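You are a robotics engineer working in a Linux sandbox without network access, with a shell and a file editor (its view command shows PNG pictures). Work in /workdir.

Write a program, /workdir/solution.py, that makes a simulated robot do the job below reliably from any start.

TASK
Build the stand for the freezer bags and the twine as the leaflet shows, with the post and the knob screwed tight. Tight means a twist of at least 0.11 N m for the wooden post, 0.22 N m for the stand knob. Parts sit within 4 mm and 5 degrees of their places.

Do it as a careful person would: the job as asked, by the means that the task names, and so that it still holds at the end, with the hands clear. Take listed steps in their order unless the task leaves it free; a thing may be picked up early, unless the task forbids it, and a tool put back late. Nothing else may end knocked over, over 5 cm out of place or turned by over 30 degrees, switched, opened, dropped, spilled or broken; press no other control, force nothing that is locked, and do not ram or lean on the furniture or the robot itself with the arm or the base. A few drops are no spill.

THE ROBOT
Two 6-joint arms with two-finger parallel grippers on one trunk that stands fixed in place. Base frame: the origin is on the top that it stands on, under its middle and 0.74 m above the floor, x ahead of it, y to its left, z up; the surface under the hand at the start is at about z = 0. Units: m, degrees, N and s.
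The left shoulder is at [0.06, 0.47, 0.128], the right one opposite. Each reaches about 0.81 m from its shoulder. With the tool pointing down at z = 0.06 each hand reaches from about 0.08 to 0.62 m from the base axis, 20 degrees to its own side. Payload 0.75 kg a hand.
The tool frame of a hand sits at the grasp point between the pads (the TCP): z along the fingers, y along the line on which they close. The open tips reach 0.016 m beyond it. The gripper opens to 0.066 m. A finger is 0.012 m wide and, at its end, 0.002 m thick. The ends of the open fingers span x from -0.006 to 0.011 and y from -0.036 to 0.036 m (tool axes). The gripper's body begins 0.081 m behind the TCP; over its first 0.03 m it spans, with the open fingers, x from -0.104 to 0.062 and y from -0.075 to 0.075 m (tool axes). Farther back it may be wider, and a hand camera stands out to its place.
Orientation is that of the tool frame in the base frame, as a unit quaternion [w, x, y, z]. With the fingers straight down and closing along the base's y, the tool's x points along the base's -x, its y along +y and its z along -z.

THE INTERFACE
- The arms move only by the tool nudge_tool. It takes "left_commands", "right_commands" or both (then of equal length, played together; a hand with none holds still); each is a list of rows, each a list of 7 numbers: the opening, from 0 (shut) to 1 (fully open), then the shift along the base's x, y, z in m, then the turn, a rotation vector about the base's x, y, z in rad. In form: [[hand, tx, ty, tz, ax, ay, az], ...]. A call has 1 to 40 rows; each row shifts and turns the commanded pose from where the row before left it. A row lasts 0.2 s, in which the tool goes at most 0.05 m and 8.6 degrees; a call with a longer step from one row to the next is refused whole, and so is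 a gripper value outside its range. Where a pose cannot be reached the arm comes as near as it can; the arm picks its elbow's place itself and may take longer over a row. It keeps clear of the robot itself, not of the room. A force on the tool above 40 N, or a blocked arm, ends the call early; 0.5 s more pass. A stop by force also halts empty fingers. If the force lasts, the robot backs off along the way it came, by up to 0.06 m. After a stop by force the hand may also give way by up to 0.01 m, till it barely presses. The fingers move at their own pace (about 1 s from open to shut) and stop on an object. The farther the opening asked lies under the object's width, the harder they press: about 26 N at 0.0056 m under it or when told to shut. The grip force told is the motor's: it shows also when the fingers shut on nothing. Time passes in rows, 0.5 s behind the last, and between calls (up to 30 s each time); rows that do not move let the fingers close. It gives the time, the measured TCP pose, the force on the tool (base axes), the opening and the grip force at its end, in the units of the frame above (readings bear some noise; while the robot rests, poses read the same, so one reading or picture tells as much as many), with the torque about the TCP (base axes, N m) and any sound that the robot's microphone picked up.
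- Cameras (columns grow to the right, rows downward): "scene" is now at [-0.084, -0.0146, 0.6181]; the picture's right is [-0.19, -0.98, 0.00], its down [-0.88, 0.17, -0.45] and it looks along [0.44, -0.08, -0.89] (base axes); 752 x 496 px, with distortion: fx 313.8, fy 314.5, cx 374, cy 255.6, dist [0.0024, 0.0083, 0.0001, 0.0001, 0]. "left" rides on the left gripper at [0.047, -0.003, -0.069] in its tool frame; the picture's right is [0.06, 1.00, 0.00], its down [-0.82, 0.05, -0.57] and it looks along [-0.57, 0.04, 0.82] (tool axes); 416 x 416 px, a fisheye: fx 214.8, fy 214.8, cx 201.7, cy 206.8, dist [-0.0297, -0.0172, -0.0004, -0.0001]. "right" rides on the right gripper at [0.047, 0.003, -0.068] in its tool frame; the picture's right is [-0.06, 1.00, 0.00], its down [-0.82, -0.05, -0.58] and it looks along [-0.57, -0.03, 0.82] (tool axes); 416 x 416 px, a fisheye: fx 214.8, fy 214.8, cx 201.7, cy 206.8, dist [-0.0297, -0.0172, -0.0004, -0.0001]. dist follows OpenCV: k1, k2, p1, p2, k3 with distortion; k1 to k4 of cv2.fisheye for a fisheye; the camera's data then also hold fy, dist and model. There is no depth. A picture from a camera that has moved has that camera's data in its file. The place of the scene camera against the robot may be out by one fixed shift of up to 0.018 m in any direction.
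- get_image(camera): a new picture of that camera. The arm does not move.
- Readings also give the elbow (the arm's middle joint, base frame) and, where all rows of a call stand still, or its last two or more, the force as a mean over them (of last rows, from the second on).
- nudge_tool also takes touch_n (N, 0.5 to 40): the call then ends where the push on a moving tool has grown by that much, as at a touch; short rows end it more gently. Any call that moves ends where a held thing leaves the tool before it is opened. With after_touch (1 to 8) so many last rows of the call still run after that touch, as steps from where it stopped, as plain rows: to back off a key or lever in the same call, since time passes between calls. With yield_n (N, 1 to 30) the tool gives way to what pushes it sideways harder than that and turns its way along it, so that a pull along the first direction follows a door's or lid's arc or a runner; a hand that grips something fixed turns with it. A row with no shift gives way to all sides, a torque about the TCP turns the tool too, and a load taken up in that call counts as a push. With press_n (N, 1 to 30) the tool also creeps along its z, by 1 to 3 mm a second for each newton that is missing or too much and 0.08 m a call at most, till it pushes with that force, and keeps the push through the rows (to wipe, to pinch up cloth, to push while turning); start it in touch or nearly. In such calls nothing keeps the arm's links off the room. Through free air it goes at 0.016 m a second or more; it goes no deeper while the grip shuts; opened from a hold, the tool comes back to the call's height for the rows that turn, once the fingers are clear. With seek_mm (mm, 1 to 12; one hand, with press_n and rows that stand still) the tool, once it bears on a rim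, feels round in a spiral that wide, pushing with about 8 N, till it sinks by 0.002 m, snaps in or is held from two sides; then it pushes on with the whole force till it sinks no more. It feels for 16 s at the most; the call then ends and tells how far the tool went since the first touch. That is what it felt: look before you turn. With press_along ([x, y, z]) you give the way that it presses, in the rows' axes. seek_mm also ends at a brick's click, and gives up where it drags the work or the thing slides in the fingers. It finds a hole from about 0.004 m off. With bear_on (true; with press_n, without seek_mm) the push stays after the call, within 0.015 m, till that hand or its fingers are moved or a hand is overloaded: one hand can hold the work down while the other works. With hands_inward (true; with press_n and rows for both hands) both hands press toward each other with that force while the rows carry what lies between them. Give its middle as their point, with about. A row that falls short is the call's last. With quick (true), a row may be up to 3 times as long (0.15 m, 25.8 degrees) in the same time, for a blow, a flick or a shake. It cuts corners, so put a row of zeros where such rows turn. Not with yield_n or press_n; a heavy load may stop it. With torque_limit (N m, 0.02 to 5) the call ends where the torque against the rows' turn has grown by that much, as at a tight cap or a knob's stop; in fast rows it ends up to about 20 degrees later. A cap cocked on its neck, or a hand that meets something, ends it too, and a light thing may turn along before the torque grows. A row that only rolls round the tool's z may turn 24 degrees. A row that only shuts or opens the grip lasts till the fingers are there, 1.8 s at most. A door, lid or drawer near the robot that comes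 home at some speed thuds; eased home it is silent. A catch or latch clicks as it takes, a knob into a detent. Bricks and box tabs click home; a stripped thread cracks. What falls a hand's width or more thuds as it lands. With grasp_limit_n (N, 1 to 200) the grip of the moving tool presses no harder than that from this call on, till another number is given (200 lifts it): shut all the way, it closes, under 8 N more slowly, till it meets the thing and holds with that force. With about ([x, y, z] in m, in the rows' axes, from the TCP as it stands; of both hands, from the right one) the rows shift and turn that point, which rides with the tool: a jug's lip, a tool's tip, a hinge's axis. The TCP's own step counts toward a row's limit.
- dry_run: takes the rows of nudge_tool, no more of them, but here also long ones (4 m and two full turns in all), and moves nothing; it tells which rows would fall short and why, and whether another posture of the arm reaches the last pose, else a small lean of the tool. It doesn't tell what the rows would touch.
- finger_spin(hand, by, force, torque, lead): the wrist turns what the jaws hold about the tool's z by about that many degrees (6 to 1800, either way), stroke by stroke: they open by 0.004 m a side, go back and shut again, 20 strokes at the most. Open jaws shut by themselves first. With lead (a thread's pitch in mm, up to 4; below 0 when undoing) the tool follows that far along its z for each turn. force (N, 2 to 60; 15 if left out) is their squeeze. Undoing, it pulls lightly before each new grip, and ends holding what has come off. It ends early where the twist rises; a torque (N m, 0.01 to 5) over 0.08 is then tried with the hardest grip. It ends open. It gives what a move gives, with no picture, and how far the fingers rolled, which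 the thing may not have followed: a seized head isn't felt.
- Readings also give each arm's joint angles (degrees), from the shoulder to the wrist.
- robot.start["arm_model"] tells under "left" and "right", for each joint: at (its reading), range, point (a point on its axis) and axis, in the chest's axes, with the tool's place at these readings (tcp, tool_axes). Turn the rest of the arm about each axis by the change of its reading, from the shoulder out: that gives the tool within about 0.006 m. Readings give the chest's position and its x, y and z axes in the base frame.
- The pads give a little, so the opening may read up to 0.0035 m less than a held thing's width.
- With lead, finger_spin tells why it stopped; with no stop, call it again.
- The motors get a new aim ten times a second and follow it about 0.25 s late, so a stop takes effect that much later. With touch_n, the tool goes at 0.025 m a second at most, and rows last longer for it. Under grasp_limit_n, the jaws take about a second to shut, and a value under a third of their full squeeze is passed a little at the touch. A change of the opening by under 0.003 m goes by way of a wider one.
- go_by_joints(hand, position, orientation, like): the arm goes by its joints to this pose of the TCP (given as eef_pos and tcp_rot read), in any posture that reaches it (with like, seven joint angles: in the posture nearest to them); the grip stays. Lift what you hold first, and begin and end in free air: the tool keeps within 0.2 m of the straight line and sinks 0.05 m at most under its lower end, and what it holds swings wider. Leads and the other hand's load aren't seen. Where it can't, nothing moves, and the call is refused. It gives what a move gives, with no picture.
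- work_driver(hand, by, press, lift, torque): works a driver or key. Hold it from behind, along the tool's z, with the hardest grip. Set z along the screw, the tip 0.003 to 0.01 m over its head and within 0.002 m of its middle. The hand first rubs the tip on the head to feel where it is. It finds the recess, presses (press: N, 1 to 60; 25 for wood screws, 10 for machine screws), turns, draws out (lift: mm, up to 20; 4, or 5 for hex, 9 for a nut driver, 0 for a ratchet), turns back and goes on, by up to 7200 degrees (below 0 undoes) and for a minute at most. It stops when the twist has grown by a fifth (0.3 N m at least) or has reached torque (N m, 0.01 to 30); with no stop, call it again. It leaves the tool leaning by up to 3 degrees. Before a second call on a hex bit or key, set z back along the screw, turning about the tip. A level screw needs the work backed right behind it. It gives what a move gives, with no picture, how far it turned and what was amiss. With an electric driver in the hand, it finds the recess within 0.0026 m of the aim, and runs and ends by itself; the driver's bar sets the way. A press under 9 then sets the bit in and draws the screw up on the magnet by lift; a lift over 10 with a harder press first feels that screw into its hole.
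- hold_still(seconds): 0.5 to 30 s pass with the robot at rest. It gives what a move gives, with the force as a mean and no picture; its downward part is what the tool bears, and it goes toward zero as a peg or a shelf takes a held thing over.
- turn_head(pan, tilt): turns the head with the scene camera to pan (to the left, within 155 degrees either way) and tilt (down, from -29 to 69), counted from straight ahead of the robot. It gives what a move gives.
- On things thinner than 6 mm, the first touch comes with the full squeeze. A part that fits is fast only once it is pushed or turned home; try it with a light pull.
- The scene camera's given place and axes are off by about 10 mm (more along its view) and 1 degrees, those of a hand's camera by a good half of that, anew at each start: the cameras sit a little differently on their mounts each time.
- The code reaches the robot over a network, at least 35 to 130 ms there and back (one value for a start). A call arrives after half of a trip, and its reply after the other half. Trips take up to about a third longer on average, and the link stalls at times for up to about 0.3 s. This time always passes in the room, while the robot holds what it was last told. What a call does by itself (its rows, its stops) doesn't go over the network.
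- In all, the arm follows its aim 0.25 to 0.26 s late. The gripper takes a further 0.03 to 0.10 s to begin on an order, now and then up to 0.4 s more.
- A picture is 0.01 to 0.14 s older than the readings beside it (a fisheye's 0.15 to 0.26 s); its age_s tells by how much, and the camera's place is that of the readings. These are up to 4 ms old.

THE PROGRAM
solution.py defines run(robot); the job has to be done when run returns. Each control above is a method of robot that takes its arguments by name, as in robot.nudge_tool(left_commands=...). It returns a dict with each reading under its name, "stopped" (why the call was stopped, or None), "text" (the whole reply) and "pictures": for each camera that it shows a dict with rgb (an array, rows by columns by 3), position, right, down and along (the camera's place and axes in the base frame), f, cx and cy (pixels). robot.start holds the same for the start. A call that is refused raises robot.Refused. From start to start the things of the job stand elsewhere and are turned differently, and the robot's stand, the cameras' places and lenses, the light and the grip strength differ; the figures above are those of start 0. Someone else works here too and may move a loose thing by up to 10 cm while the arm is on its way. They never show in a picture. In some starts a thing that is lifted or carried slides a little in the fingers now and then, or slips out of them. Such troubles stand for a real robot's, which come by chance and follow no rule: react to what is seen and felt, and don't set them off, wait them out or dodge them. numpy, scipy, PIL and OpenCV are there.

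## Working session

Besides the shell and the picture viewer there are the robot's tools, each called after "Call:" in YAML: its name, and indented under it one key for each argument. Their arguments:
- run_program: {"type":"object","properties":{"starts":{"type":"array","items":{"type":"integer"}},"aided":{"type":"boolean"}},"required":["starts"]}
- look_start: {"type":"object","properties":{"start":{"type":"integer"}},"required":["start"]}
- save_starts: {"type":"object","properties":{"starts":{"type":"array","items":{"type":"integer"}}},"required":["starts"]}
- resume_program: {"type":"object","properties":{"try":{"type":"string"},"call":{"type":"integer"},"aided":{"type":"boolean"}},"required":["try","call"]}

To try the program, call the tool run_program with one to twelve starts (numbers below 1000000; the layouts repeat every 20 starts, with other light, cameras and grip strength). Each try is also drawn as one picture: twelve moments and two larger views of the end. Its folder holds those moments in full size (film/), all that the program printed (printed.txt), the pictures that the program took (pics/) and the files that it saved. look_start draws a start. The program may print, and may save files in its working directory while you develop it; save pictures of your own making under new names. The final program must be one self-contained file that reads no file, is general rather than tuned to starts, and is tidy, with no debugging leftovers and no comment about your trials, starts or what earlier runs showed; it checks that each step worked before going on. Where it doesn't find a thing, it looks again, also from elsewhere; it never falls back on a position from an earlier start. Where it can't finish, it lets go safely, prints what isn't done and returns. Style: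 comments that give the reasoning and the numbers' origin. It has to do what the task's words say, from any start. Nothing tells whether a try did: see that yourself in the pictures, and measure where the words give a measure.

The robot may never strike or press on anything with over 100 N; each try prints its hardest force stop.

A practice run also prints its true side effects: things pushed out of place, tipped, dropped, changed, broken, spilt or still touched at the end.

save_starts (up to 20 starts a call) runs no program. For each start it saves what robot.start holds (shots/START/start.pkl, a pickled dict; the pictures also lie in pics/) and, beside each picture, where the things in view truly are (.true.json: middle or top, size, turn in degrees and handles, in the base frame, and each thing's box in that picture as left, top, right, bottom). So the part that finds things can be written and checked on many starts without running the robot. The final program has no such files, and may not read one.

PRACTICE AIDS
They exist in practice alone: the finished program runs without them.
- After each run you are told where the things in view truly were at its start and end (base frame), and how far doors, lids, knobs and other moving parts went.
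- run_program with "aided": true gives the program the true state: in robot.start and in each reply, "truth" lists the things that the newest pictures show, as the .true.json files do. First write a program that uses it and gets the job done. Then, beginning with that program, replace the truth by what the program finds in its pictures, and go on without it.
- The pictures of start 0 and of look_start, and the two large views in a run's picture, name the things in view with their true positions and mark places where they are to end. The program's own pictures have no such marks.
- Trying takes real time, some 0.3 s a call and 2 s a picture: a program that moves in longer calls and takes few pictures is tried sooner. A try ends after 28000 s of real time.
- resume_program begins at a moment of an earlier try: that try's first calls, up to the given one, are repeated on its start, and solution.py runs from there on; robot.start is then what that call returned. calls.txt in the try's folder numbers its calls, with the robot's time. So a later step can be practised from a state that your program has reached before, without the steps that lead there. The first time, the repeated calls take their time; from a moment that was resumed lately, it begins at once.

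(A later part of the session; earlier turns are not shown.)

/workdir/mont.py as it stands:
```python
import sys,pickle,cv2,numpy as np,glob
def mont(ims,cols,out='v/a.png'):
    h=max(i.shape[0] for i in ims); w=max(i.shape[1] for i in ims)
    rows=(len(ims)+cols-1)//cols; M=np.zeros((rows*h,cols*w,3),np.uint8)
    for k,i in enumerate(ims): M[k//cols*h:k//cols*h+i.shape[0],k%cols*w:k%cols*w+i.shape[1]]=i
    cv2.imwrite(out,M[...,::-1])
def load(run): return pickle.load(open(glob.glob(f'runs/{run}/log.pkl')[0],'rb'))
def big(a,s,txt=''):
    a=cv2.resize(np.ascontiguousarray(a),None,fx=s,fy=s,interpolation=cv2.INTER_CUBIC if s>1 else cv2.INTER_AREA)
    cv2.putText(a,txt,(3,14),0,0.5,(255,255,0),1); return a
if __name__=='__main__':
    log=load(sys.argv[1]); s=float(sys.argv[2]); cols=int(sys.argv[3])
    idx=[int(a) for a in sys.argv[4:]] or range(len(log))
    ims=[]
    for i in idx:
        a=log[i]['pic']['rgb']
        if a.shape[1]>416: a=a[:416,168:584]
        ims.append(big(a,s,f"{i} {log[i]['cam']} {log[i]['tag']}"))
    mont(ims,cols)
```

```bash
cd /workdir && cat src/60_plan.py src/80_job.py dev.py
```

```text
# ---------------------------------------------------------------- keeping clear

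# A part waits this far over the stud, socket or rod that it is to go onto.
HOVER = 0.016
# About how far the hand goes when a joint turns by one radian.
LEVERS = np.array([0.5, 0.5, 0.4, 0.2, 0.25, 0.1])


def grasps(part):
    """Tool poses in a part's frame that close across it, and a cost for each.

    Fingers straight along the part hold it best. Leaned, the hand reaches further and higher.
    Drawn back, the fingertips stay off what a low part rests on."""
    backs = [0] if part.shape.height > 0.05 else [0.009, 0.012]
    # Leaned the other way, the camera would look along a tall part and not see its foot.
    leans = [0, 0.3, 0.55, 0.8, 1.05] + ([] if part.shape.height > 0.05 else [-0.3, -0.55, -0.8])
    choices = grid(range(len(part.holds)), range(len(backs)), leans)
    poses = [pose(Z * part.holds[int(hold)], aimed(0, lean, 0)) @ pose(-Z * backs[int(back)])
             for hold, back, lean in choices]
    return np.array(poses), choices[:, 0] + 3 * choices[:, 1] + 5 * choices[:, 2] ** 2


def squeezed(part, grip):
    """A part's pose in the tool frame once the pads have pushed it into their middle and square to them."""
    across = unit(Y - grip[1, 2] * grip[:3, 2]) if isinstance(part.shape, Round) else grip[:3, 1] * np.sign(grip[1, 1])
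    grip = turned(grip, swing(across, Y), 0 * Z)
    return shifted(grip, -Y * grip[1, 3])


def rise_over(part, T, tools):
    """How far the open hand has to go up from a grasp till its tips are well over the part."""
    balls = part.shape.balls()
    return np.max(apply(T, balls[:, :3])[:, 2] + balls[:, 3]) + FINGERTIP + 0.014 - tools[..., 2, 3]


def rise_out(part):
    """How far a part is lifted from where it stood: off the stand, out of the rack, or over a tray's rim."""
    return part.seat.entry + HOVER if part.on_stand else 0.06 if part.shape in (POST, ROD) else 0.04


class Planner:
    """Finds poses and paths for one arm that keep clear of the things on the table."""

    def __init__(self, arm, world):
        self.arm, self.world = arm, world

    def room(self, q, width, loaded=True):
        """The clearance of each of the arm's spheres at joint readings q."""
        centres, radii = self.arm.balls(q, width, loaded)
        return self.world.distance(centres) - radii

    def costs(self, tools, rises, opening, target=None):
        """How awkward it is to come straight down to each tool pose; infinite where it can't be done."""
        heights = np.broadcast_to(rises, tools.shape[:-2])[..., None] * np.linspace(0, 1, 5)
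        q = self.arm.motors(shifted(tools[..., None, :, :], heights[..., None] * Z))
        ease = np.minimum(q - JOINT_LOW, JOINT_HIGH - q).min((-1, -2))
        able = (ease > 0) & (np.abs(np.diff(q, axis=-2)).max((-1, -2)) < 30 * DEG)
        q = q[able][:, ::2]
        centres, radii = self.arm.balls(q, opening, loaded=False)
        room = np.minimum(self.world.distance(centres), target.distance(centres) if target else 1).min(-2) - radii
        # Each close pass counts, and so do nearness to a joint's limit and a twisted wrist. The
        # steep terms keep a margin, since a part never sits in the fingers quite as planned.
        least, ease = room.min(-1), ease[able]
        cost = (np.exp(-room / 0.005).sum(-1) + 2 * np.exp(-ease / (8 * DEG)) + np.abs(q[:, 0, [3, 5]]) @ [0.5, 0.1]
                + 8 * np.exp(-least / 0.0015) + 12 * np.exp(-ease / (2 * DEG)))
        result = np.full(able.shape, np.inf)
        result[able] = np.where(least > -0.001, cost, np.inf)
        return result

    def handle(self, part, T, holds, lift, watched=None):
        """For each grasp, the least cost of the hand at the part in pose T, and its tool pose.

        The camera should have a clear view of the watched point."""
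        tools = T @ part.twins @ holds[:, None]
        cost = self.costs(tools, np.maximum(lift, rise_over(part, T, tools)), part.opening, Thing(part.shape, T))
        if watched is not None:
            rays = np.linspace((tools @ self.arm.mount)[..., :3, 3] + Z * lift, watched, 12)[:-2]
            cost += 4 * np.clip(1 - self.world.distance(rays).min(0) / 0.015, 0, 1.5)
        best = np.arange(len(holds)), cost.argmin(1)
        return cost[best], tools[best]

    def seating(self, part, holds):
        """The same for the part on the stand."""
        goal, entry = self.world.goal(part), part.seat.entry
        return self.handle(part, goal, holds, entry + HOVER, apply(goal, Z * entry) if part.shape is ROD else None)

    def route(self, tool):
        """Joint readings that lead to a tool pose by straight pieces in joint space.

        The shortest path through random postures is tested, and what is blocked struck out,
        till one is clear. The clearance asked for tapers off toward ends that have less."""
        ends, width = np.array([self.arm.angles, self.arm.motors(tool)]), self.arm.width
        at_ends = self.room(ends, width).min(-1)

        def clear(a, b, clearance):
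            q = np.linspace(a, b, int(np.abs(b - a) @ LEVERS / 0.012) + 2)
            needed = np.min(at_ends - 0.003 + 0.1 * norm((q[:, None] - ends) * LEVERS), 1)
            return np.all(self.room(q, width).min(-1) > np.minimum(needed, clearance))

        random = np.random.default_rng(0)
        # On its way the hand strays by up to 12 mm, and things are known to about 10 mm.
        for clearance, count in ((0.035, 150), (0.02, 400), (0.01, 400)):
            nodes = ends[0] + np.clip(random.uniform(-0.3, 1.3, (count, 1)), 0, 1) * (ends[1] - ends[0])
            # Mostly raised at the shoulder, with the wrist keeping the hand's lean.
            change = random.uniform([-0.5, -1, -0.6, 0, -0.3, -0.5], [0.5, 0.1, 0.8, 0, 0.3, 0.5], (count, 6))
            change[:, 4] -= change[:, 1] + change[:, 2]
            nodes = np.clip(nodes + random.uniform(0.1, 1, (count, 1)) * change, JOINT_LOW, JOINT_HIGH)
            nodes = np.vstack([ends, nodes[self.room(nodes, width).min(-1) > clearance]])
            lengths = norm((nodes[:, None] - nodes) * LEVERS) + 0.03
            for _ in range(300):
                onward = dijkstra(lengths, indices=1, return_predecessors=True)[1]
                path = [0]
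                while onward[path[-1]] >= 0:
                    path.append(onward[path[-1]])
                blocked = [(a, b) for a, b in zip(path, path[1:]) if not clear(nodes[a], nodes[b], clearance)]
                if not blocked:
                    break
                for a, b in blocked:
                    lengths[a, b] = lengths[b, a] = 0
            if path[-1] == 1 and not blocked:
                return nodes[path[1:]]
        raise Trouble(f"no clear way for the {self.arm.side} arm")


# ---------------------------------------------------------------- the job


class Job:
    """Builds the stand, step by step as the leaflet shows."""

    def __init__(self, robot):
        self.link, self.world = Link(robot), World()
        self.head, self.arms = Head(self.link), [Arm(self.link, side) for side in SHOULDERS]
        self.bearings = Bearings(self.world.stand, [*self.arms, self.head])
        self.workers = [Worker(arm, self.world, self.bearings) for arm in self.arms]

    def views(self):
        """Further views of the table: with the head turned, and then with each hand."""
        for pan in (-55, 55, -115, 115):
            yield self.head.look(pan, self.arms)
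        for inward in (55, 15, 95):
            for worker in self.workers:
                yield worker.look_out(inward * DEG)

    def find_stand(self, view):
        world, stand = self.world, self.world.stand
        if stand.pose is not None and self.bearings.sight(self.head, view, world.things(stand)):
            return
        score, T = Finder(view, stand, world).find()
        if score < 0.35:
            raise Trouble("the base is nowhere to be seen")
        stand.pose = T
        self.bearings.sight(self.head, view, world.things(stand), [0.03])

    def survey(self, wanted=None):
        """Looks over the table with both hands out of the way, and further if the wanted part is in doubt."""
        world, held = self.world, [arm.load for arm in self.arms]
        for worker in self.workers:
            worker.withdraw()
        view = self.head.look(0, self.arms)
        self.find_stand(view)
        for item in world.items[1:]:
            if item.on_stand:
                item.pose = world.goal(item)
            elif item in world.rods:
                item.pose = None if item in held else world.racked(item)
            elif item not in held:
                best, views = Finder(view, item, world).find(), self.views()
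                while item is wanted and best[0] < 0.6 and (other := next(views, None)):
                    best = max(best, Finder(other, item, world).find(), key=first)
                if best[0] > (0.35 if item.pose is None else 0.6):
                    item.pose = best[1]
        if wanted and wanted.pose is None and wanted not in held:
            raise Trouble(f"the {wanted.name} is nowhere to be seen")

    def prepare(self):
        self.survey()
        for worker in self.workers:
            worker.calibrate()
            worker.withdraw()
        # The scene camera's own error is known now, so everything is placed afresh.
        for item in self.world.things(self.world.stand):
            item.pose = None

    def draw_near(self):
        """Slides the base, if need be, by the least that lets a hand stand upright over the knob."""
        world = self.world
        if any(worker.screwing(world.knob) < np.inf for worker in self.workers):
            return
        self.survey()
        corners = apply(world.stand.pose, MARBLE.balls()[:, :3])
        for shift in sorted(grid(*[np.arange(-0.12, 0.121, 0.006)] * 2, [0]), key=norm):
            for worker in self.workers:
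                # Upright at the knob's height, a hand reaches 0.51 m from its shoulder.
                if norm((world.stand.foot + shift - SHOULDERS[worker.arm.side]) * FLAT) > 0.5:
                    continue
                room = np.array([thing.distance(corners + np.linspace(0, 1, 9)[:, None, None] * shift).min(1)
                                 for thing in world.things(world.stand)])
                if np.all(room >= np.minimum(room[:, :1], 0.03)):
                    return worker.draw_base(shift)
        raise Trouble("the base is too far off, and hemmed in")

    def choose_sides(self):
        """The base is the same end for end, so the roll and the spool each get the handier rod."""
        world, costs = self.world, []
        for _ in range(2):
            world.roll.seat, world.spool.seat = world.spool.seat, world.roll.seat
            costs.append(sum(min(self.plan(part)[0], 100) for part in (world.roll, world.spool)
                             if part.pose is not None))
        if costs[0] < costs[1]:
            world.roll.seat, world.spool.seat = world.spool.seat, world.roll.seat

    def plan(self, part):
        """The arm and the grasp that suit both a part's place and its seat best: cost, worker, tool pose."""
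        holds, own = grasps(part)
        choices = []
        for worker in self.workers:
            cost, tools = worker.planner.handle(part, part.pose, holds, rise_out(part))
            cost = cost + own + worker.planner.seating(part, holds)[0]
            choices.append((cost.min(), worker, tools[cost.argmin()]))
        return min(choices, key=first)

    def fetch(self, part):
        if part is self.world.roll:
            self.choose_sides()
        cost, worker, tool = self.plan(part)
        if cost == np.inf:
            raise Trouble(f"no hand can bring the {part.name} to its seat")
        worker.take(part, tool)
        return worker

    def nearest(self):
        return min(self.workers, key=lambda worker: norm(self.world.stand.foot - SHOULDERS[worker.arm.side]))

    def fit(self, part):
        """Puts a part in its place. One that seemed amiss gets a second look before it is taken off again."""

        def sits(worker):
            # 4 mm are allowed, and a view is good to about 1 mm across and 2 mm in height.
            return norm((worker.inspect(part) - Z * part.seat.thread) * [1, 1, 0.5]) < 0.0032

        self.survey(part)
        if part.on_stand and sits(self.nearest()):
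            return
        worker = next((worker for worker in self.workers if worker.arm.load is part), None) or self.fetch(part)
        worker.seat()
        if not sits(worker):
            raise Trouble(f"the {part.name} does not sit right")

    def tighten(self, part):
        worker = self.nearest()
        for other in self.workers:
            if other is not worker:
                other.withdraw()
        worker.screw(part)
        if norm(worker.inspect(part)) > 0.0035:
            raise Trouble(f"the {part.name} is not right down")

    def add(self, part):
        self.fit(part)
        if part.seat.torque:
            self.tighten(part)
        self.world.attach(part)

    def attempt(self, step, *arguments):
        for _ in range(4):
            try:
                return step(*arguments)
            except Trouble as trouble:
                print("Trying again, since", trouble)
                self.recover()
        return step(*arguments)

    def recover(self):
        for worker in self.workers:
            arm = worker.arm
            if arm.load and not worker.holds(arm.load.shape.width):
                arm.load = None
            if not arm.load and arm.opening == 0:
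                arm.jaws(min(arm.width + 0.014, FULL_OPENING))
            worker.leave()

    def build(self):
        for worker in self.workers:
            worker.arm.anchor()
            worker.way_out = 0.26
            worker.withdraw()
            worker.find_camera(View(self.link.robot.start["pictures"][worker.arm.side]))
        self.attempt(self.prepare)
        self.attempt(self.draw_near)
        for part in self.world.parts:
            self.attempt(self.add, part)
        for worker in self.workers:
            worker.withdraw()


def run(robot):
    job = Job(robot)
    try:
        job.build()
        print("The stand is built.")
    except Trouble as trouble:
        print("Given up, since", trouble)

# ======== dev hooks (print only; the program itself never uses the truth)
import sys, pickle, time, traceback
np.set_printoptions(precision=3,suppress=True,linewidth=200)
LOG=[]; TRUTH=[[]]; NC=[0]; FITS=[]
NAMES={'marble base':'marble base','post':'wooden post','bag roll':'freezer bag roll','twine spool':'twine spool','yoke':'wooden yoke','knob':'stand knob','post tray':'post tray','refill tray':'refill tray','leaflet':'bag stand leaflet','rod':'pointed rod'}
def mm(v): return '('+' '.join(f'{x:.1f}' for x in np.ravel(v)*1e3)+')'
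def dg(v): return '<'+' '.join(f'{x:.1f}' for x in np.ravel(v)/DEG)+'>'
def P(*a): print(f'[{NC[0]}]',*a)
_call=Link.call
def _c(self,control,**kw):
    NC[0]+=1; r=_call(self,control,**kw)
    if r.get('truth'): TRUTH[0]=r['truth']
    if r.get('stopped'): P('  stopped:',r['stopped'][:150])
    for k in r:
        if not k.startswith(('left_','right_','chest','head p')) and k not in('t','stopped','text','truth','pictures','taken','stops so far') and not k.startswith('stopped') and 'joints allow' not in k: P('  KEY',k,':',str(r[k])[:150])
    if control=='get_image':
        LOG.append(dict(cam=kw['camera'],tag=f'c{NC[0]}',pic=r['pictures'][kw['camera']],r={k:v for k,v in self.reading.items() if k not in('pictures','text','truth')},truth=r.get('truth'),fits=[]))
    return r
Link.call=_c
def truth(item,T):
    h=item.shape.height/2 if hasattr(item.shape,'height') else .02
    c=apply(T,Z*h); ts=sorted([t for t in TRUTH[0] if t['name']==NAMES[item.name]],key=lambda t:norm(c-t['centre']))
    return (ts[0] if ts else None),c
def terr(item,T):
    if T is None: return 'None'
    t,c=truth(item,T)
    return f"err{mm(c-t['centre'])} tilt{t['tilt']} z{t['foot_top_z'][0]}" if t else ''
def seat_err(p):
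    t,_=truth(p,p.pose); b=[t for t in TRUTH[0] if t['name']=='marble base']
    if not t or not b: return ''
    d=rot(-Z*b[0]['yaw']*DEG)@(np.array(t['centre'])-b[0]['centre']); d[0]=abs(d[0])-abs(p.seat.pose[0,3]); return f'true{mm(d[:2])}'
_search=search
def search(view,shape,guess,cov,screens=(),pivot=None):
    f=_search(view,shape,guess,cov,screens,pivot); FITS.append(f)
    if LOG:
        o=placed(f.pose,shape.outline(apply(inv(f.pose),view.eye)))
        LOG[-1]['fits'].append(dict(px=view.project(o[:,0]),shape=[k for k,v in globals().items() if v is shape],guess=guess.copy(),cov=cov,pivot=pivot,view=view.pose.copy(),pose=f.pose,blind=view.blind>0,support=f.support))
    return f
def sup(n=1): return '/'.join(f'{f.support:.2f}:{f.count:.0f}' for f in FITS[-n:])
def wrap(cls,name,after=None,before=None):
    f=getattr(cls,name)
    def g(s,*a,**k):
        b=before(s,*a,**k) if before else None
        try: r=f(s,*a,**k)
        except Trouble:
            if after and cls is Worker: P('  FAILED',name,sup(2))
            raise
        if after: after(s,r,b,*a,**k)
        return r
    setattr(cls,name,g)
wrap(Bearings,'sight',lambda s,r,b,c,v,*a,**k:P(' sight',getattr(c,'side','head'),r,sup(),'moved',mm((s.stand.foot-b)[:2]),terr(s.stand,s.stand.pose),'trim',mm(c.trim[:3,3]),dg(rotvec(c.trim[:3,:3]))),lambda s,*a,**k:s.stand.foot.copy())
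wrap(Worker,'spot',lambda s,r,b,v,p,*a,**k:P(' spot',p.name,sup(),'moved',mm(apply(p.pose,Z*p.shape.height/2)-apply(b,Z*p.shape.height/2)),dg(p.pose[:2,2]),terr(p,p.pose)),lambda s,v,p,*a,**k:p.pose)
wrap(Worker,'see_load',lambda s,r,b,v:P(' load',sup(2),'w',s.arm.width,'slid',mm(gap(b,s.arm.grip,0*Z)[:3]),dg(gap(b,s.arm.grip,0*Z)[3:]),terr(s.arm.load,s.arm.tool@s.arm.grip)),lambda s,v:s.arm.grip)
TR=[]; LAGS=[]
def _nd(s,r,b,step,pivot):
    d=gap(b,s.tool,pivot); TR.append(f"{abs(step[2])*1e3:.0f}/{d[2]*np.sign(step[2]+1e-9)*1e3:.0f}/{norm(step[:2]/(.7 if step[2] else .8)-d[:2])*1e3:.1f}")
    LAGS.append(dict(n=NC[0],side=s.side,q=s.angles,cmd=joints(s.side,s.command),step=step,did=d,F=s.link.reading[s.side+'_force'],load=s.load and s.load.name))
wrap(Arm,'creep',_nd,lambda s,*a,**k:s.tool)
def _lw(s,r,b,*a):
    if TR and (s.load or not r): P('  glide',r,' '.join(TR[-10:]),'F',s.link.reading[s.side+'_force'][2])
wrap(Arm,'glide',_lw,lambda *a,**k:TR.clear())
wrap(Worker,'see_foot',lambda s,r,b,v:P(' foot',dg(gap(b,s.arm.grip,0*Z)[3:]),terr(s.arm.load,s.arm.tool@s.arm.grip)),lambda s,v:s.arm.grip)
HELD={}
def _pl(s,r,b,c):
    if not s.load or not TRUTH[0]: HELD.pop(s.side,None); return
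    t,_=truth(s.load,s.tool@s.grip)
    if not t: return
    c=apply(inv(s.frames(s.angles)[-1]),t['centre']); o=HELD.get(s.side); HELD[s.side]=c,t['tilt']
    if o is not None and (norm(c-o[0])>.006 or abs(c-o[0])[2]>.003): P(' SLIDE',s.load.name,mm(c-o[0]),'tilt',o[1],t['tilt'],'w',s.width,'rows',len(c))
wrap(Arm,'play',lambda s,r,b,c:_pl(s,r,b,c))
wrap(Planner,'route',lambda s,r,b,t:P('  route',s.arm.side,len(r),f'{time.process_time()-b:.1f}s',(r[-1]/DEG).round()),lambda *a:time.process_time())
wrap(Worker,'measure',lambda s,r,b,v,p:P(' inspect',p.name,r is not None and mm(r),seat_err(p)))
wrap(Worker,'turn',lambda s,r,b,*a:P(' turn',r,mm(s.arm.tool[:3,3]-s.world.stand.foot),'F',s.arm.link.reading[s.arm.side+'_force']))
def _roll(s,r,b,a,*x,**k):
    if abs(a-b)<20*DEG: P('  tq',round(s.twist,3),'lag',dg(joints(s.side,s.command)[5]-s.angles[5]),dg(s.angles[5]),[t['yaw'] for t in TRUTH[0] if t['name'] in('wooden post','stand knob','marble base')])
wrap(Arm,'roll_to',_roll,lambda s,*a,**k:s.angles[5])
wrap(Finder,'find',lambda s,r,b:r[0]<.6 and P('  find',s.item.name,round(r[0],2),terr(s.item,r[1]),f'{time.process_time()-b:.1f}s'),lambda s:time.process_time())
wrap(Job,'survey',lambda s,r,b,w=None:P('survey',' '.join(f"{i.name.split()[-1][:4]}:"+('None' if i.pose is None else (lambda t,c:f"{norm((c-t['centre'])[:2])*1e3:.0f}" if t else mm(c[:2]))(*truth(i,i.pose))) for i in s.world.items if i.name!='leaflet')))
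def _step(s,step,*a):
    P('==',step.__name__,*[p.name for p in a],'t',s.link.reading['t'])
wrap(Job,'attempt',None,_step)
_run=run
class Tee:
    def __init__(s,so): s.f=open('out.txt','w',buffering=1); s.so=so; s.b=''
    def write(s,t):
        s.f.write(t); s.b+=t
        if s.b.endswith('\n'):
            if not s.b.startswith('['): s.so.write(f'[{NC[0]}] '+s.b[:160].rstrip()+'\n')
            s.b=''
    def flush(s): pass
def run(robot):
    so=sys.stdout; sys.stdout=Tee(so)
    try:
        TRUTH[0]=robot.start.get('truth') or []; _run(robot)
    except Exception: traceback.print_exc(file=sys.stdout.f); print('CRASH')
    finally: pickle.dump(LOG,open('log.pkl','wb')); pickle.dump(LAGS,open('lags.pkl','wb')); sys.stdout=so
```

```bash
cd /workdir && cat src/70_skills.py
```

```text
# ---------------------------------------------------------------- one hand's work

# The wrist rolls this far to either side in a stroke; further on its motor nears the forearm.
STROKE = 145 * DEG
PITCH = 0.00125  # of the studs' M8 thread


class Worker:
    """Takes, seats and screws parts with one arm, checking each move with that hand's camera."""

    def __init__(self, arm, world, bearings):
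        self.arm, self.world, self.bearings = arm, world, bearings
        self.planner = Planner(arm, world)
        # Out of the scene camera's way and of the other arm's, and above all parts.
        self.home = pose([0.28, np.sign(SHOULDERS[arm.side][1]) * 0.42, 0.28], DOWN)
        self.random = np.random.default_rng(0)
        self.way_out = None  # while the hand is down among things: the height at which it is free

    def rise(self, height):
        """Straight up. A load is steered by its foot, which would jam in the rack otherwise."""
        arm = self.arm
        tool, point = shifted(arm.tool, Z * height), arm.grip[:3, 3] if arm.load else 0 * Z
        if not any(arm.glide(tool, point) for _ in range(3)):
            raise Trouble(f"the {arm.side} hand is caught")

    def leave(self):
        height, self.way_out = self.way_out, None
        if height is not None and height > self.arm.tool[2, 3]:
            self.rise(height - self.arm.tool[2, 3])

    def travel(self, tool):
        self.leave()
        self.arm.trim = np.eye(4)
        for q in self.planner.route(tool):
            self.arm.swing_to(q)

    def withdraw(self):
        if norm(gap(self.arm.tool, self.home, self.home[:3, 3]) * [1, 1, 1, 0.2, 0.2, 0.2]) > 0.03:
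            self.travel(self.home)
            self.arm.anchor()

    def look_out(self, inward):
        """A view from high over the table, with the arm turned inward by an angle."""
        shoulder = SHOULDERS[self.arm.side]
        bearing = -np.sign(shoulder[1]) * inward
        self.arm.jaws(FULL_OPENING)
        self.travel(pose(shoulder * FLAT + rot(Z * bearing) @ [0.34, 0, 0.27], aimed(bearing, -0.2, 0)))
        view = self.arm.look()
        self.withdraw()
        return view

    def find_camera(self, start_view):
        """Finds the camera's place on the hand in two pictures, and trusts the clearer one."""
        self.arm.jaws(FULL_OPENING)
        views = start_view, self.arm.link.picture(self.arm.side)
        self.arm.mount = max((find_mount(view, self.arm.side, self.arm.width) for view in views), key=first)[1]

    def calibrate(self):
        """Looks at the base with the wrist rolled three ways, which tells the joints' errors apart."""
        arm, centre = self.arm, self.world.stand.foot
        outward = unit((centre - SHOULDERS[arm.side]) * FLAT)
        for height, roll in ((0.18, -90), (0.18, 90), (0.18, 0), (0.11, 0)):
            back, up = grid(np.arange(0, 0.2, 0.02), np.arange(0, 0.1, 0.02)).T
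            tools = pose(centre - np.outer(back, outward) + np.outer(height + up, Z),
                         aimed(arm.bearing(centre), 0, roll * DEG))
            # Not calibrated yet, the hand may be 3 cm from where it is read.
            cramped = self.planner.room(arm.motors(tools), arm.width).min(-1) < 0.04
            self.travel(tools[np.argmin(self.planner.costs(tools, 0.02, arm.width) + 20 * (back + up) + 9 * cramped)])
            self.sight(arm.look(), needed=True)

    def sight(self, view, needed=False):
        """Finds the stand in a view of this hand's camera, and tells whether it did."""
        arm = self.arm
        load = [Thing(arm.load.shape, arm.tool @ arm.grip)] if arm.load else []
        found = self.bearings.sight(arm, view, self.world.things(self.world.stand) + load)
        if needed and not found:
            raise Trouble("the base is not where it was")
        return found

    def spot(self, view, part, shifts, tilt=DEG):
        """Finds a part close to where it is thought to be, and tells whether it did."""
        turns = [tilt, tilt, 0 if part.upright(part.pose) else 3 * DEG]
        fit = search(view, part.shape, part.pose, doubt(shifts, turns), self.world.things(part),
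                     apply(part.pose, Z * part.shape.height / 2))
        if fit.support > 0.5:
            part.pose = fit.pose
        return fit.support > 0.5

    def holds(self, width):
        # The pads give, so the opening reads up to 3.5 mm less than the width.
        return width - 0.0045 < self.arm.width < width + 0.002

    def see_load(self, view):
        """Finds how the part sits in the fingers. Flat pads only let it slide and turn between them."""
        arm, part = self.arm, self.arm.load
        if not self.holds(part.shape.width):
            raise Trouble(f"the {part.name} has slipped")
        fits = []
        for T, slide in ((arm.tool @ arm.taken, 0.001), (arm.tool @ arm.grip, 0.008)):
            shape, covariance = part.shape, doubt([slide, 0.0005, slide], [0.01, 15 * slide, 0.01], arm.tool[:3, :3])
            if shape is ROD:
                shape, covariance = ROD_POINT, doubt([0.0007, 0.0007, slide], 0, T[:3, :3])
            fits.append(search(view, shape, T, covariance, pivot=arm.tool[:3, 3]))
        slid = fits[1].support > fits[0].support + 0.15
        fit = fits[int(slid)]
        if fit.support < 0.4:
            raise Trouble(f"the {part.name} does not show in the fingers")
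        arm.grip = inv(arm.tool) @ fit.pose
        if slid:
            arm.taken = arm.grip

    def see_foot(self, view):
        """Finds how a rod leans in the fingers, from what its foot hides of the socket under it."""
        arm = self.arm
        disc = grid(*[np.arange(-0.014, 0.0141, 0.0008)] * 2, [BASE_TOP - SOCKET_FLOOR])
        socket, disc = norm(disc[:, :2]) < 0.008, apply(self.world.goal(arm.load), disc)
        pixels = view.project(disc)
        if not np.all(view.shows(pixels[socket]) & in_sight(view.eye, disc[socket], [self.world.stand])):
            return
        blue = sample(view.rgb, pixels)[:, 2]
        # Brass and bore have about 20 % of the marble's blue, the rod 60 %.
        bare = np.clip((0.4 - blue[socket] / np.percentile(blue[~socket], 70)) / 0.15, -1, 1)
        tilts = grid(np.arange(-1.5, 1.6, 0.15), np.arange(-8, 8.1, 0.15), [0]) * DEG
        grips = pose(axes=Rotation.from_rotvec(tilts).as_matrix()) @ arm.grip
        # In each rod's own frame: how near each ray comes to the axis, above the foot.
        points, eye = apply(inv(arm.tool @ grips), disc[socket]), apply(inv(arm.tool @ grips), [view.eye])
        rays = points - eye
        nearest = -np.sum(eye * rays * FLAT, -1) / norm(rays * FLAT) ** 2
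        passes = norm((eye + rays * np.minimum(nearest, -eye[..., 2] / rays[..., 2])[..., None]) * FLAT)
        merit = np.mean(bare * np.clip((passes - ROD.radius) / 0.0005, -1, 1), 1)
        arm.grip = grips[np.argmax(merit - norm(tilts / DEG * [0.03, 0.01, 0]))]

    def reach(self, tool, part):
        """Lowers the open hand round a part. If the fingertips touch down a little early, they back off."""
        arm = self.arm
        arm.settle(tool, within=0.003)
        if not arm.glide(tool):
            if (arm.tool - tool)[2, 3] > 0.004:
                raise Trouble(f"the fingers met something at the {part.name}")
            self.rise(0.002)

    def locate(self, part):
        """Finds a part from above. For one in the rack, the rack's sharp edges are the surer guide."""
        view, tray = self.arm.look(), self.world.post_tray
        if not self.world.in_rack(part):
            return self.spot(view, part, [0.008, 0.008, 0.002])
        fit = search(view, tray.shape, tray.pose, doubt([0.008, 0.008, 0.002], np.array([0.5, 0.5, 2]) * DEG),
                     self.world.things(tray))
        if fit.support < 0.5:
            return False
        tray.pose = fit.pose
        part.pose = shifted(part.pose, self.world.racked(part)[:3, 3] - part.foot)
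        return self.spot(view, part, [0.0015, 0.0015, 0.001], 1.2 * DEG)

    def take(self, part, tool):
        """Picks a part up. It looks from above and again before closing, in case it was moved."""
        arm, grasp, lift = self.arm, inv(part.pose) @ tool, rise_out(part)
        arm.jaws(FULL_OPENING)
        self.travel(shifted(tool, Z * rise_over(part, part.pose, tool)))
        if not self.locate(part):
            raise part.lost()
        self.way_out = arm.tool[2, 3]
        arm.jaws(part.opening)
        self.reach(shifted(part.pose @ grasp, Z * 0.008), part)
        if not self.spot(arm.look(), part, [0.0015, 0.0015, 0.001], 0.5 * DEG):
            raise part.lost()
        self.reach(part.pose @ grasp, part)
        arm.settle(part.pose @ grasp)
        arm.grip = arm.taken = squeezed(part, inv(arm.tool) @ part.pose)
        arm.load, part.pose, part.on_stand = part, None, False
        arm.jaws(0)
        if not self.holds(part.shape.width):
            raise Trouble(f"the fingers missed the {part.name}")
        self.way_out = arm.tool[2, 3] + lift
        self.leave()

    def let_go(self):
        arm, part = self.arm, self.arm.load
        part.pose, arm.load = arm.tool @ arm.grip, None
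        self.way_out = arm.tool[2, 3] + rise_over(part, part.pose, arm.tool)
        arm.jaws(part.opening)
        self.leave()

    def aim(self):
        """The tool pose nearest to the present one that has the load at its goal."""
        arm, part = self.arm, self.arm.load
        goal = self.world.goal(part)
        turn = heading((inv(goal) @ arm.tool @ arm.grip)[:3, 0])
        return goal @ spin(Z, turn if part.upright(goal) else np.round(turn / np.pi) * np.pi) @ inv(arm.grip)

    def showing(self, view, tool, thing):
        """How much of a thing's outline would show from a tool pose, past the load and the fingers in view."""
        arm = self.arm
        view.pose = tool @ arm.mount
        points = apply(thing.pose, thing.shape.outline(apply(inv(thing.pose), view.eye))[:, 0])
        screens = self.world.things(thing) + ([Thing(arm.load.shape, tool @ arm.grip)] if arm.load else [])
        return np.sum(in_sight(view.eye, points[view.shows(view.project(points))], screens))

    def approach(self):
        """Brings the load near its seat, to where the stand shows well and a slide on the way does no harm."""
        arm, part = self.arm, self.arm.load
        view = arm.look()
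        self.see_load(view)
        (cost,), (tool,) = self.planner.seating(part, inv(arm.grip)[None])
        if cost == np.inf:
            raise Trouble(f"the {part.name} can't be seated as it is held")
        asides, balls = grid(*[np.linspace(-0.09, 0.09, 5)] * 2, [0, 0.025]), part.shape.balls()
        tools = shifted(tool, asides + Z * (part.seat.entry + HOVER))
        room = self.world.distance(apply(shifted(tools, -0.025 * Z) @ arm.grip, balls[:, :3])) - balls[:, 3]
        costs = self.planner.costs(tools, 0.01, arm.width) + 30 * norm(asides) + 20 * (room.min(1) < 0.005)
        for k in np.flatnonzero(costs < np.inf):
            costs[k] += 600 / (self.showing(view, tools[k], self.world.stand) + 1)
        self.travel(tools[costs.argmin()])
        view = arm.look()
        self.see_load(view)
        self.sight(view, needed=True)

    def line_up(self):
        """Holds the load over its seat, and looks again until that changes nothing."""
        arm, part = self.arm, self.arm.load
        for _ in range(5):
            tool, foot = shifted(self.aim(), Z * (part.seat.entry + HOVER)), arm.grip[:3, 3]
            arm.glide(shifted(arm.tool, Z * max(gap(arm.tool, tool, apply(arm.tool, foot))[2], 0)))
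            arm.settle(tool, foot, 0.002)
            arm.glide(tool, foot)
            view = arm.look()
            self.see_load(view)
            self.sight(view)
            if part.shape is ROD:
                self.see_foot(view)
            if norm(gap(tool, self.aim(), apply(tool, foot))[:2]) < 0.0015:
                break

    def lower(self, height, aside=0 * X):
        """Takes the load down to a height over its goal and, unless it bears on something, centres it."""
        arm = self.arm
        tool, foot = shifted(self.aim(), aside + Z * height), arm.grip[:3, 3]
        if arm.glide(tool, foot) and height > 0:
            arm.settle(tool, foot, 0.0006)

    def height_left(self):
        """How high the load is over its goal. It may have stayed behind and slid in the fingers."""
        arm, view = self.arm, self.arm.look()
        self.see_load(view)
        self.sight(view)
        return (arm.tool @ arm.grip - self.world.goal(arm.load))[2, 3]

    def seat(self):
        """Puts the load onto its stud, socket or rod, as far down as it goes by itself."""
        arm, part = self.arm, self.arm.load
        entry, loose = part.seat.entry, part.seat.play > 0.001
        self.approach()
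        # Should it bear on the rim, it is tried again a little to each side.
        for count, aside in enumerate(np.vstack([0 * X, 0 * X, X, -X, Y, -Y]) * 0.0015):
            self.line_up()
            self.way_out = arm.tool[2, 3]
            self.lower(entry + 0.003, aside)
            # A threaded part goes down till it bears; let go of sooner, it would tip. One with
            # play on its rod stops short, to be centred anew after the long way down.
            self.lower(0.008 if loose else -0.003 if part.seat.thread else 0)
            if self.height_left() < (0.02 if loose else min(entry / 2, 0.006) + 0.0002 * count):
                if loose:
                    self.lower(0.0025)
                part.on_stand = True
                return self.let_go()
            self.leave()
        raise Trouble(f"the {part.name} does not go down")

    def overlook(self, view, part):
        """Goes to one of the places from which both the stand and a part on it show well."""
        arm, middle = self.arm, apply(part.pose, Z * part.shape.height / 2)
        draws = self.random.uniform([-0.7, 0, -2, 0.09], [0.7, 0.8, 2, 0.17], (60, 4))
        tools = np.array([pose(middle, aimed(arm.bearing(middle) + aside, lean, roll)) @ pose(-Z * distance)
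                          for aside, lean, roll, distance in draws])
        costs = self.planner.costs(tools, 0.01, arm.width)
        costs[self.planner.room(arm.motors(tools), arm.width).min(-1) < 0.025] = np.inf
        for k in np.flatnonzero(costs < np.inf):
            costs[k] += sum(600 / (self.showing(view, tools[k], thing) + 1) for thing in (self.world.stand, part))
        if costs.min() < np.inf:
            self.travel(tools[costs.argmin()])

    def measure(self, view, part):
        """How far a part on the stand is from its seat, in the base's frame; None if the view doesn't tell."""
        part.pose = self.world.goal(part)
        if norm(part.foot - view.eye) > 0.35 or not self.sight(view):
            return None
        part.pose, middle = self.world.goal(part), Z * part.shape.height / 2
        if not self.spot(view, part, [part.seat.play, part.seat.play, 0.002], 0.3 * DEG):
            return None
        return apply(inv(self.world.stand.pose @ part.seat.pose) @ part.pose, middle) - middle

    def inspect(self, part):
        """The same, from where the hand is or else from up to three other places."""
        for others in (3, 2, 1, 0):
            view = self.arm.look()
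            if (offset := self.measure(view, part)) is not None:
                return offset
            if others:
                self.overlook(view, part)
        self.sight(view, needed=True)
        raise part.lost()

    def screw_pose(self, part, T):
        """The tool upright on a part's axis, at the start of a stroke."""
        hold = apply(T, Z * max(part.holds[0], FINGERTIP + 0.006))
        return pose(hold, aimed(self.arm.bearing(hold), 0, -STROKE))

    def screwing(self, part):
        """What it costs this hand (see Planner.costs) to screw a part on the stand."""
        goal = self.world.goal(part)
        tools = self.screw_pose(part, goal)[None]
        return self.planner.costs(tools, rise_over(part, goal, tools), part.opening)[0]

    def draw_base(self, shift):
        """Slides the base along the table by its stud. At 1.4 kg it is too heavy to lift."""
        arm, stand = self.arm, self.world.stand
        goal = stand.foot + shift
        # The fingertips stay 4 mm over the marble.
        tools = pose(stand.foot + Z * (BASE_TOP + 0.008), [aimed(arm.bearing(goal), lean, 0) for lean in (0, 0.2, 0.4)])
        tools = tools @ pose(-Z * (FINGERTIP - 0.004))
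        grasp = inv(stand.pose) @ tools[self.planner.costs(tools, 0.04, 0.03).argmin()]
        arm.jaws(0.03)
        self.travel(shifted(stand.pose @ grasp, Z * 0.04))
        self.sight(arm.look(), needed=True)
        self.way_out = arm.tool[2, 3]
        arm.glide(stand.pose @ grasp)
        arm.settle(stand.pose @ grasp)
        arm.jaws(0)
        if not self.holds(0.008):
            raise Trouble("the fingers missed the base's stud")
        offset = stand.foot - arm.tool[:3, 3]
        # The soft arm has to be led by some 30 mm before the base follows.
        for _ in range(int((norm(shift) + 0.05) / 0.008)):
            left = (goal - offset - arm.tool[:3, 3]) * FLAT
            if left @ unit(shift) < 0.004:
                break
            arm.play([shifted(arm.command, share * unit(left)) for share in (0.004, 0.008)])
        arm.relax()
        stand.pose = shifted(stand.pose, (arm.tool[:3, 3] + offset - stand.foot) * FLAT)
        arm.jaws(0.03)
        self.way_out += 0.03
        self.leave()
        self.sight(arm.look(), needed=True)

    def screw(self, part):
        """Screws a part down, stroke by stroke, till it is tight.

        The stand tips under a few newtons at this height, so the hand is centred by eye for
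        each stroke, and lifts off the part while it rolls back."""
        arm, goal, twists = self.arm, self.world.goal(part), []
        tool = self.screw_pose(part, goal)
        arm.jaws(part.opening)
        self.travel(shifted(tool, Z * rise_over(part, goal, tool)))
        self.way_out = arm.tool[2, 3]
        for _ in range(int(part.seat.thread / PITCH * np.pi / STROKE) + 4):
            if self.measure(arm.look(), part) is None:
                raise Trouble(f"the {part.name} does not show on the stand")
            tool = self.screw_pose(part, part.pose)
            self.reach(tool, part)
            arm.settle(tool, within=0.0005)
            arm.relax()
            arm.jaws(0)
            if not self.holds(part.shape.width):
                raise Trouble(f"the fingers missed the {part.name}")
            tight = self.turn(part.seat, twists)
            arm.jaws(part.opening)
            if tight:
                return self.leave()
            self.rise(0.012)
            arm.roll_to(-STROKE)
        raise Trouble(f"the {part.name} does not get tight")

    def turn(self, seat, twists):
        """One stroke; True if the part is tight. twists gathers the readings since it has come home.

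        The wrist's friction adds about a quarter and 0.03 N m to a reading, and noise as much
        again, so the aim is well over the torque asked for. Pads that slip short of that aim
        have done enough if they have passed the torque itself."""
        arm = self.arm
        angle = joints(arm.side, arm.command)[5]
        while angle < STROKE - DEG:
            # The twist rises by 0.08 N m a degree at the end, so the last turn goes in steps.
            free = 2 * np.pi * (seat.thread / PITCH - 0.8)
            step = min(4 * DEG if twists else max(free, 12 * DEG), STROKE - angle)
            angle += step
            arm.roll_to(angle, 12 * DEG)
            seat.thread = max(seat.thread - PITCH * step / (2 * np.pi), 0)
            if arm.twist > 0.1:
                twists.append(arm.twist)
                if max(twists) > (1.5 * seat.torque + 0.08 if len(twists) < 15 else 1.25 * seat.torque + 0.03):
                    return True
        return False
```

View /workdir/runs/030_start16/film.png

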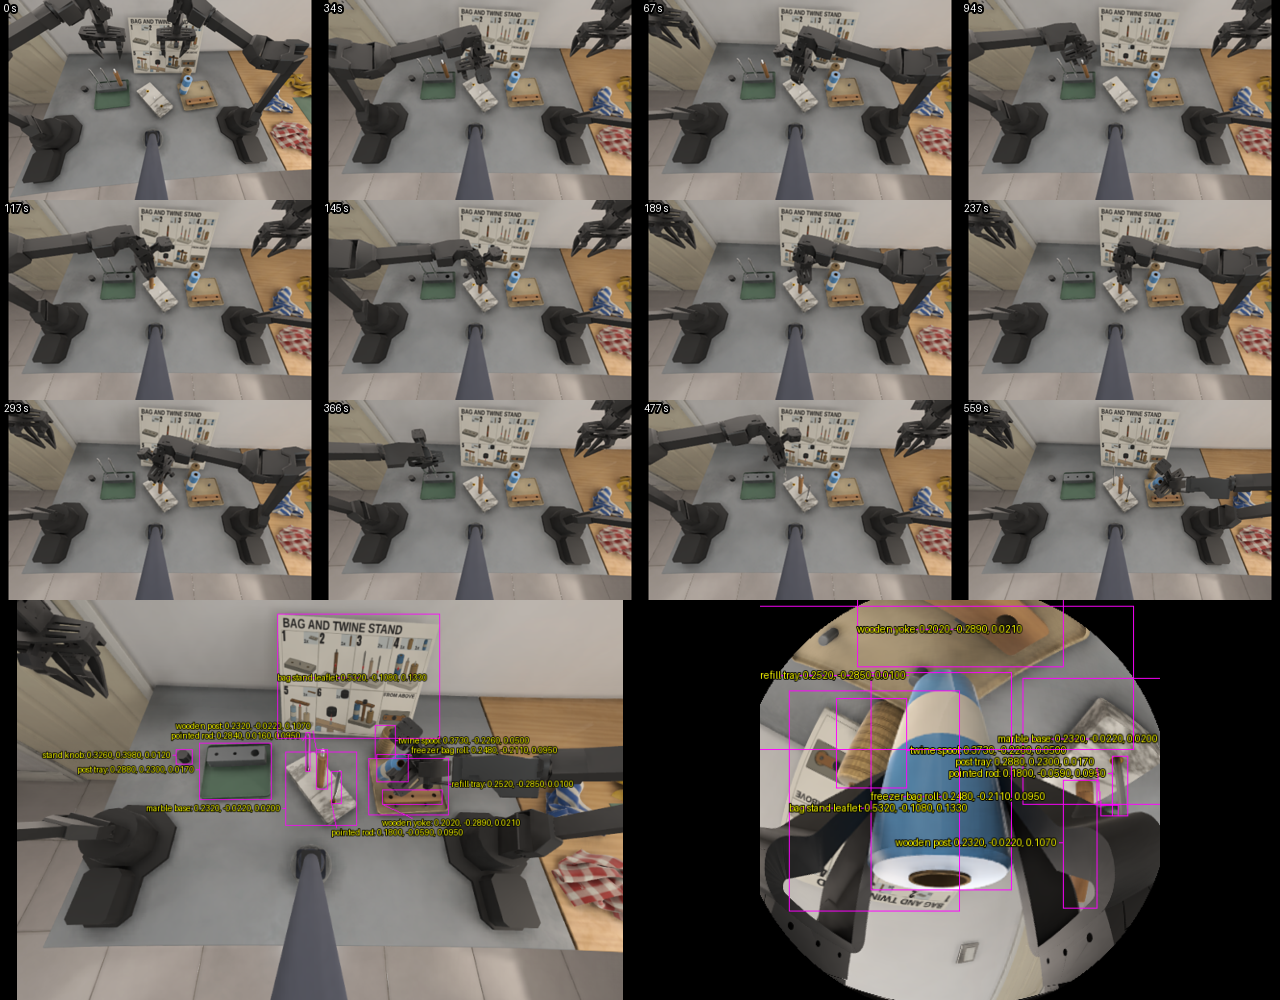

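```bash
cd /workdir && cat ed.py lg.sh t10.py dv.py
```

```text
import glob
def sub(n,a,b):
    f=glob.glob(f'/workdir/src/{n}*')[0] if str(n)[0].isdigit() else '/workdir/'+n; s=open(f).read()
    assert s.count(a)==1,(f,s.count(a),a[:70]); open(f,'w').write(s.replace(a,b))
def between(n,a,z,b):
    "replace from the start of a up to (not including) z"
    f=glob.glob(f'/workdir/src/{n}*')[0] if str(n)[0].isdigit() else '/workdir/'+n; s=open(f).read()
    assert s.count(a)==1,(f,s.count(a),a[:70]); i=s.index(a); j=s.index(z,i+1) if z else len(s); open(f,'w').write(s[:i]+b+s[j:])
#!/bin/sh
# lg.sh RUN from to [regex] [width]
awk -v a=$2 -v b=$3 'match($0,/^\[[0-9]+\]/){n=substr($0,2,RLENGTH-2)+0} n>=a&&n<=b' runs/$1/out.txt | grep -E "${4:-.}" | grep -v -E "${6:- tq | route }" | cut -c1-${5:-150}
# offline planner test
from t8 import *
WW=pickle.load(open('v/worlds.pkl','rb'))
for f in fs:
    l=load(f[5:])[0]; J=Job(Fake(l)); W=J.world; out=[]; t0=time.time()
    for i,T in zip(W.items,WW[f[-2:]]): i.pose=T
    for p in W.parts:
        if p.pose is None: W.attach(p); continue
        holds,own=grasps(p); ch=[]
        for w in J.workers:
            c,t=w.planner.handle(p,p.pose,holds,rise_out(p)); c2=w.planner.seating(p,holds)[0] if c.min()<np.inf else c
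            k=(c+c2+own).argmin(); ch.append((c[k]+c2[k]+own[k],w.arm.side[0],c[k],c2[k],np.arcsin(holds[k][0,2]),k//9))
        b=min(ch); out.append(f"{p.name.split()[-1][:3]} {b[1]} {b[2]:.0f}+{b[3]:.0f} {b[4]:.1f}{'*'*b[5]}")
        if p.seat.torque:
            p.pose=W.goal(p); cs=[]
            for w in J.workers: t=w.screw_pose(p,p.pose); cs.append(float(w.planner.costs(t[None],rise_over(p,p.pose,t),p.opening)[0]))
            out[-1]+=f' S{min(cs):.0f}'
        W.attach(p)
    print(f[-2:],'|'.join(out),f'{time.time()-t0:.0f}s')
from k import *
from mont import *
np.set_printoptions(precision=4,suppress=True,linewidth=170)
def mm(v): return (np.asarray(v)*1e3).round(1)
def dg(v): return (np.asarray(v)/DEG).round(2)
def start(i): return pickle.load(open(f'shots/{i}/start.pkl','rb'))
def draw(view,items,s=2,txt='',rgb=None):
    a=big(np.clip(view.rgb if rgb is None else rgb,0,255).astype(np.uint8),s,txt)
    for k,(shape,T) in enumerate(items):
        o=placed(T,shape.outline(apply(inv(T),view.eye))); p=view.project(o[:,0])
        for u in p[view.shows(p)]: cv2.circle(a,tuple((((u+.5)*s-.5)*16).astype(int).tolist()),16,[(255,0,0),(0,255,0),(255,0,255),(0,255,255),(255,255,0)][k%5],-1,cv2.LINE_AA,4)
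    return a
def logged(run,tag,k=-1):
    l=[l for l in load(run) if l['tag']==f'c{tag}'][0]; v=View(l['pic']); f=l['fits'][k]; v.pose=f['view']; v.blind=f['blind'].astype(np.float32); return l,v,f
```

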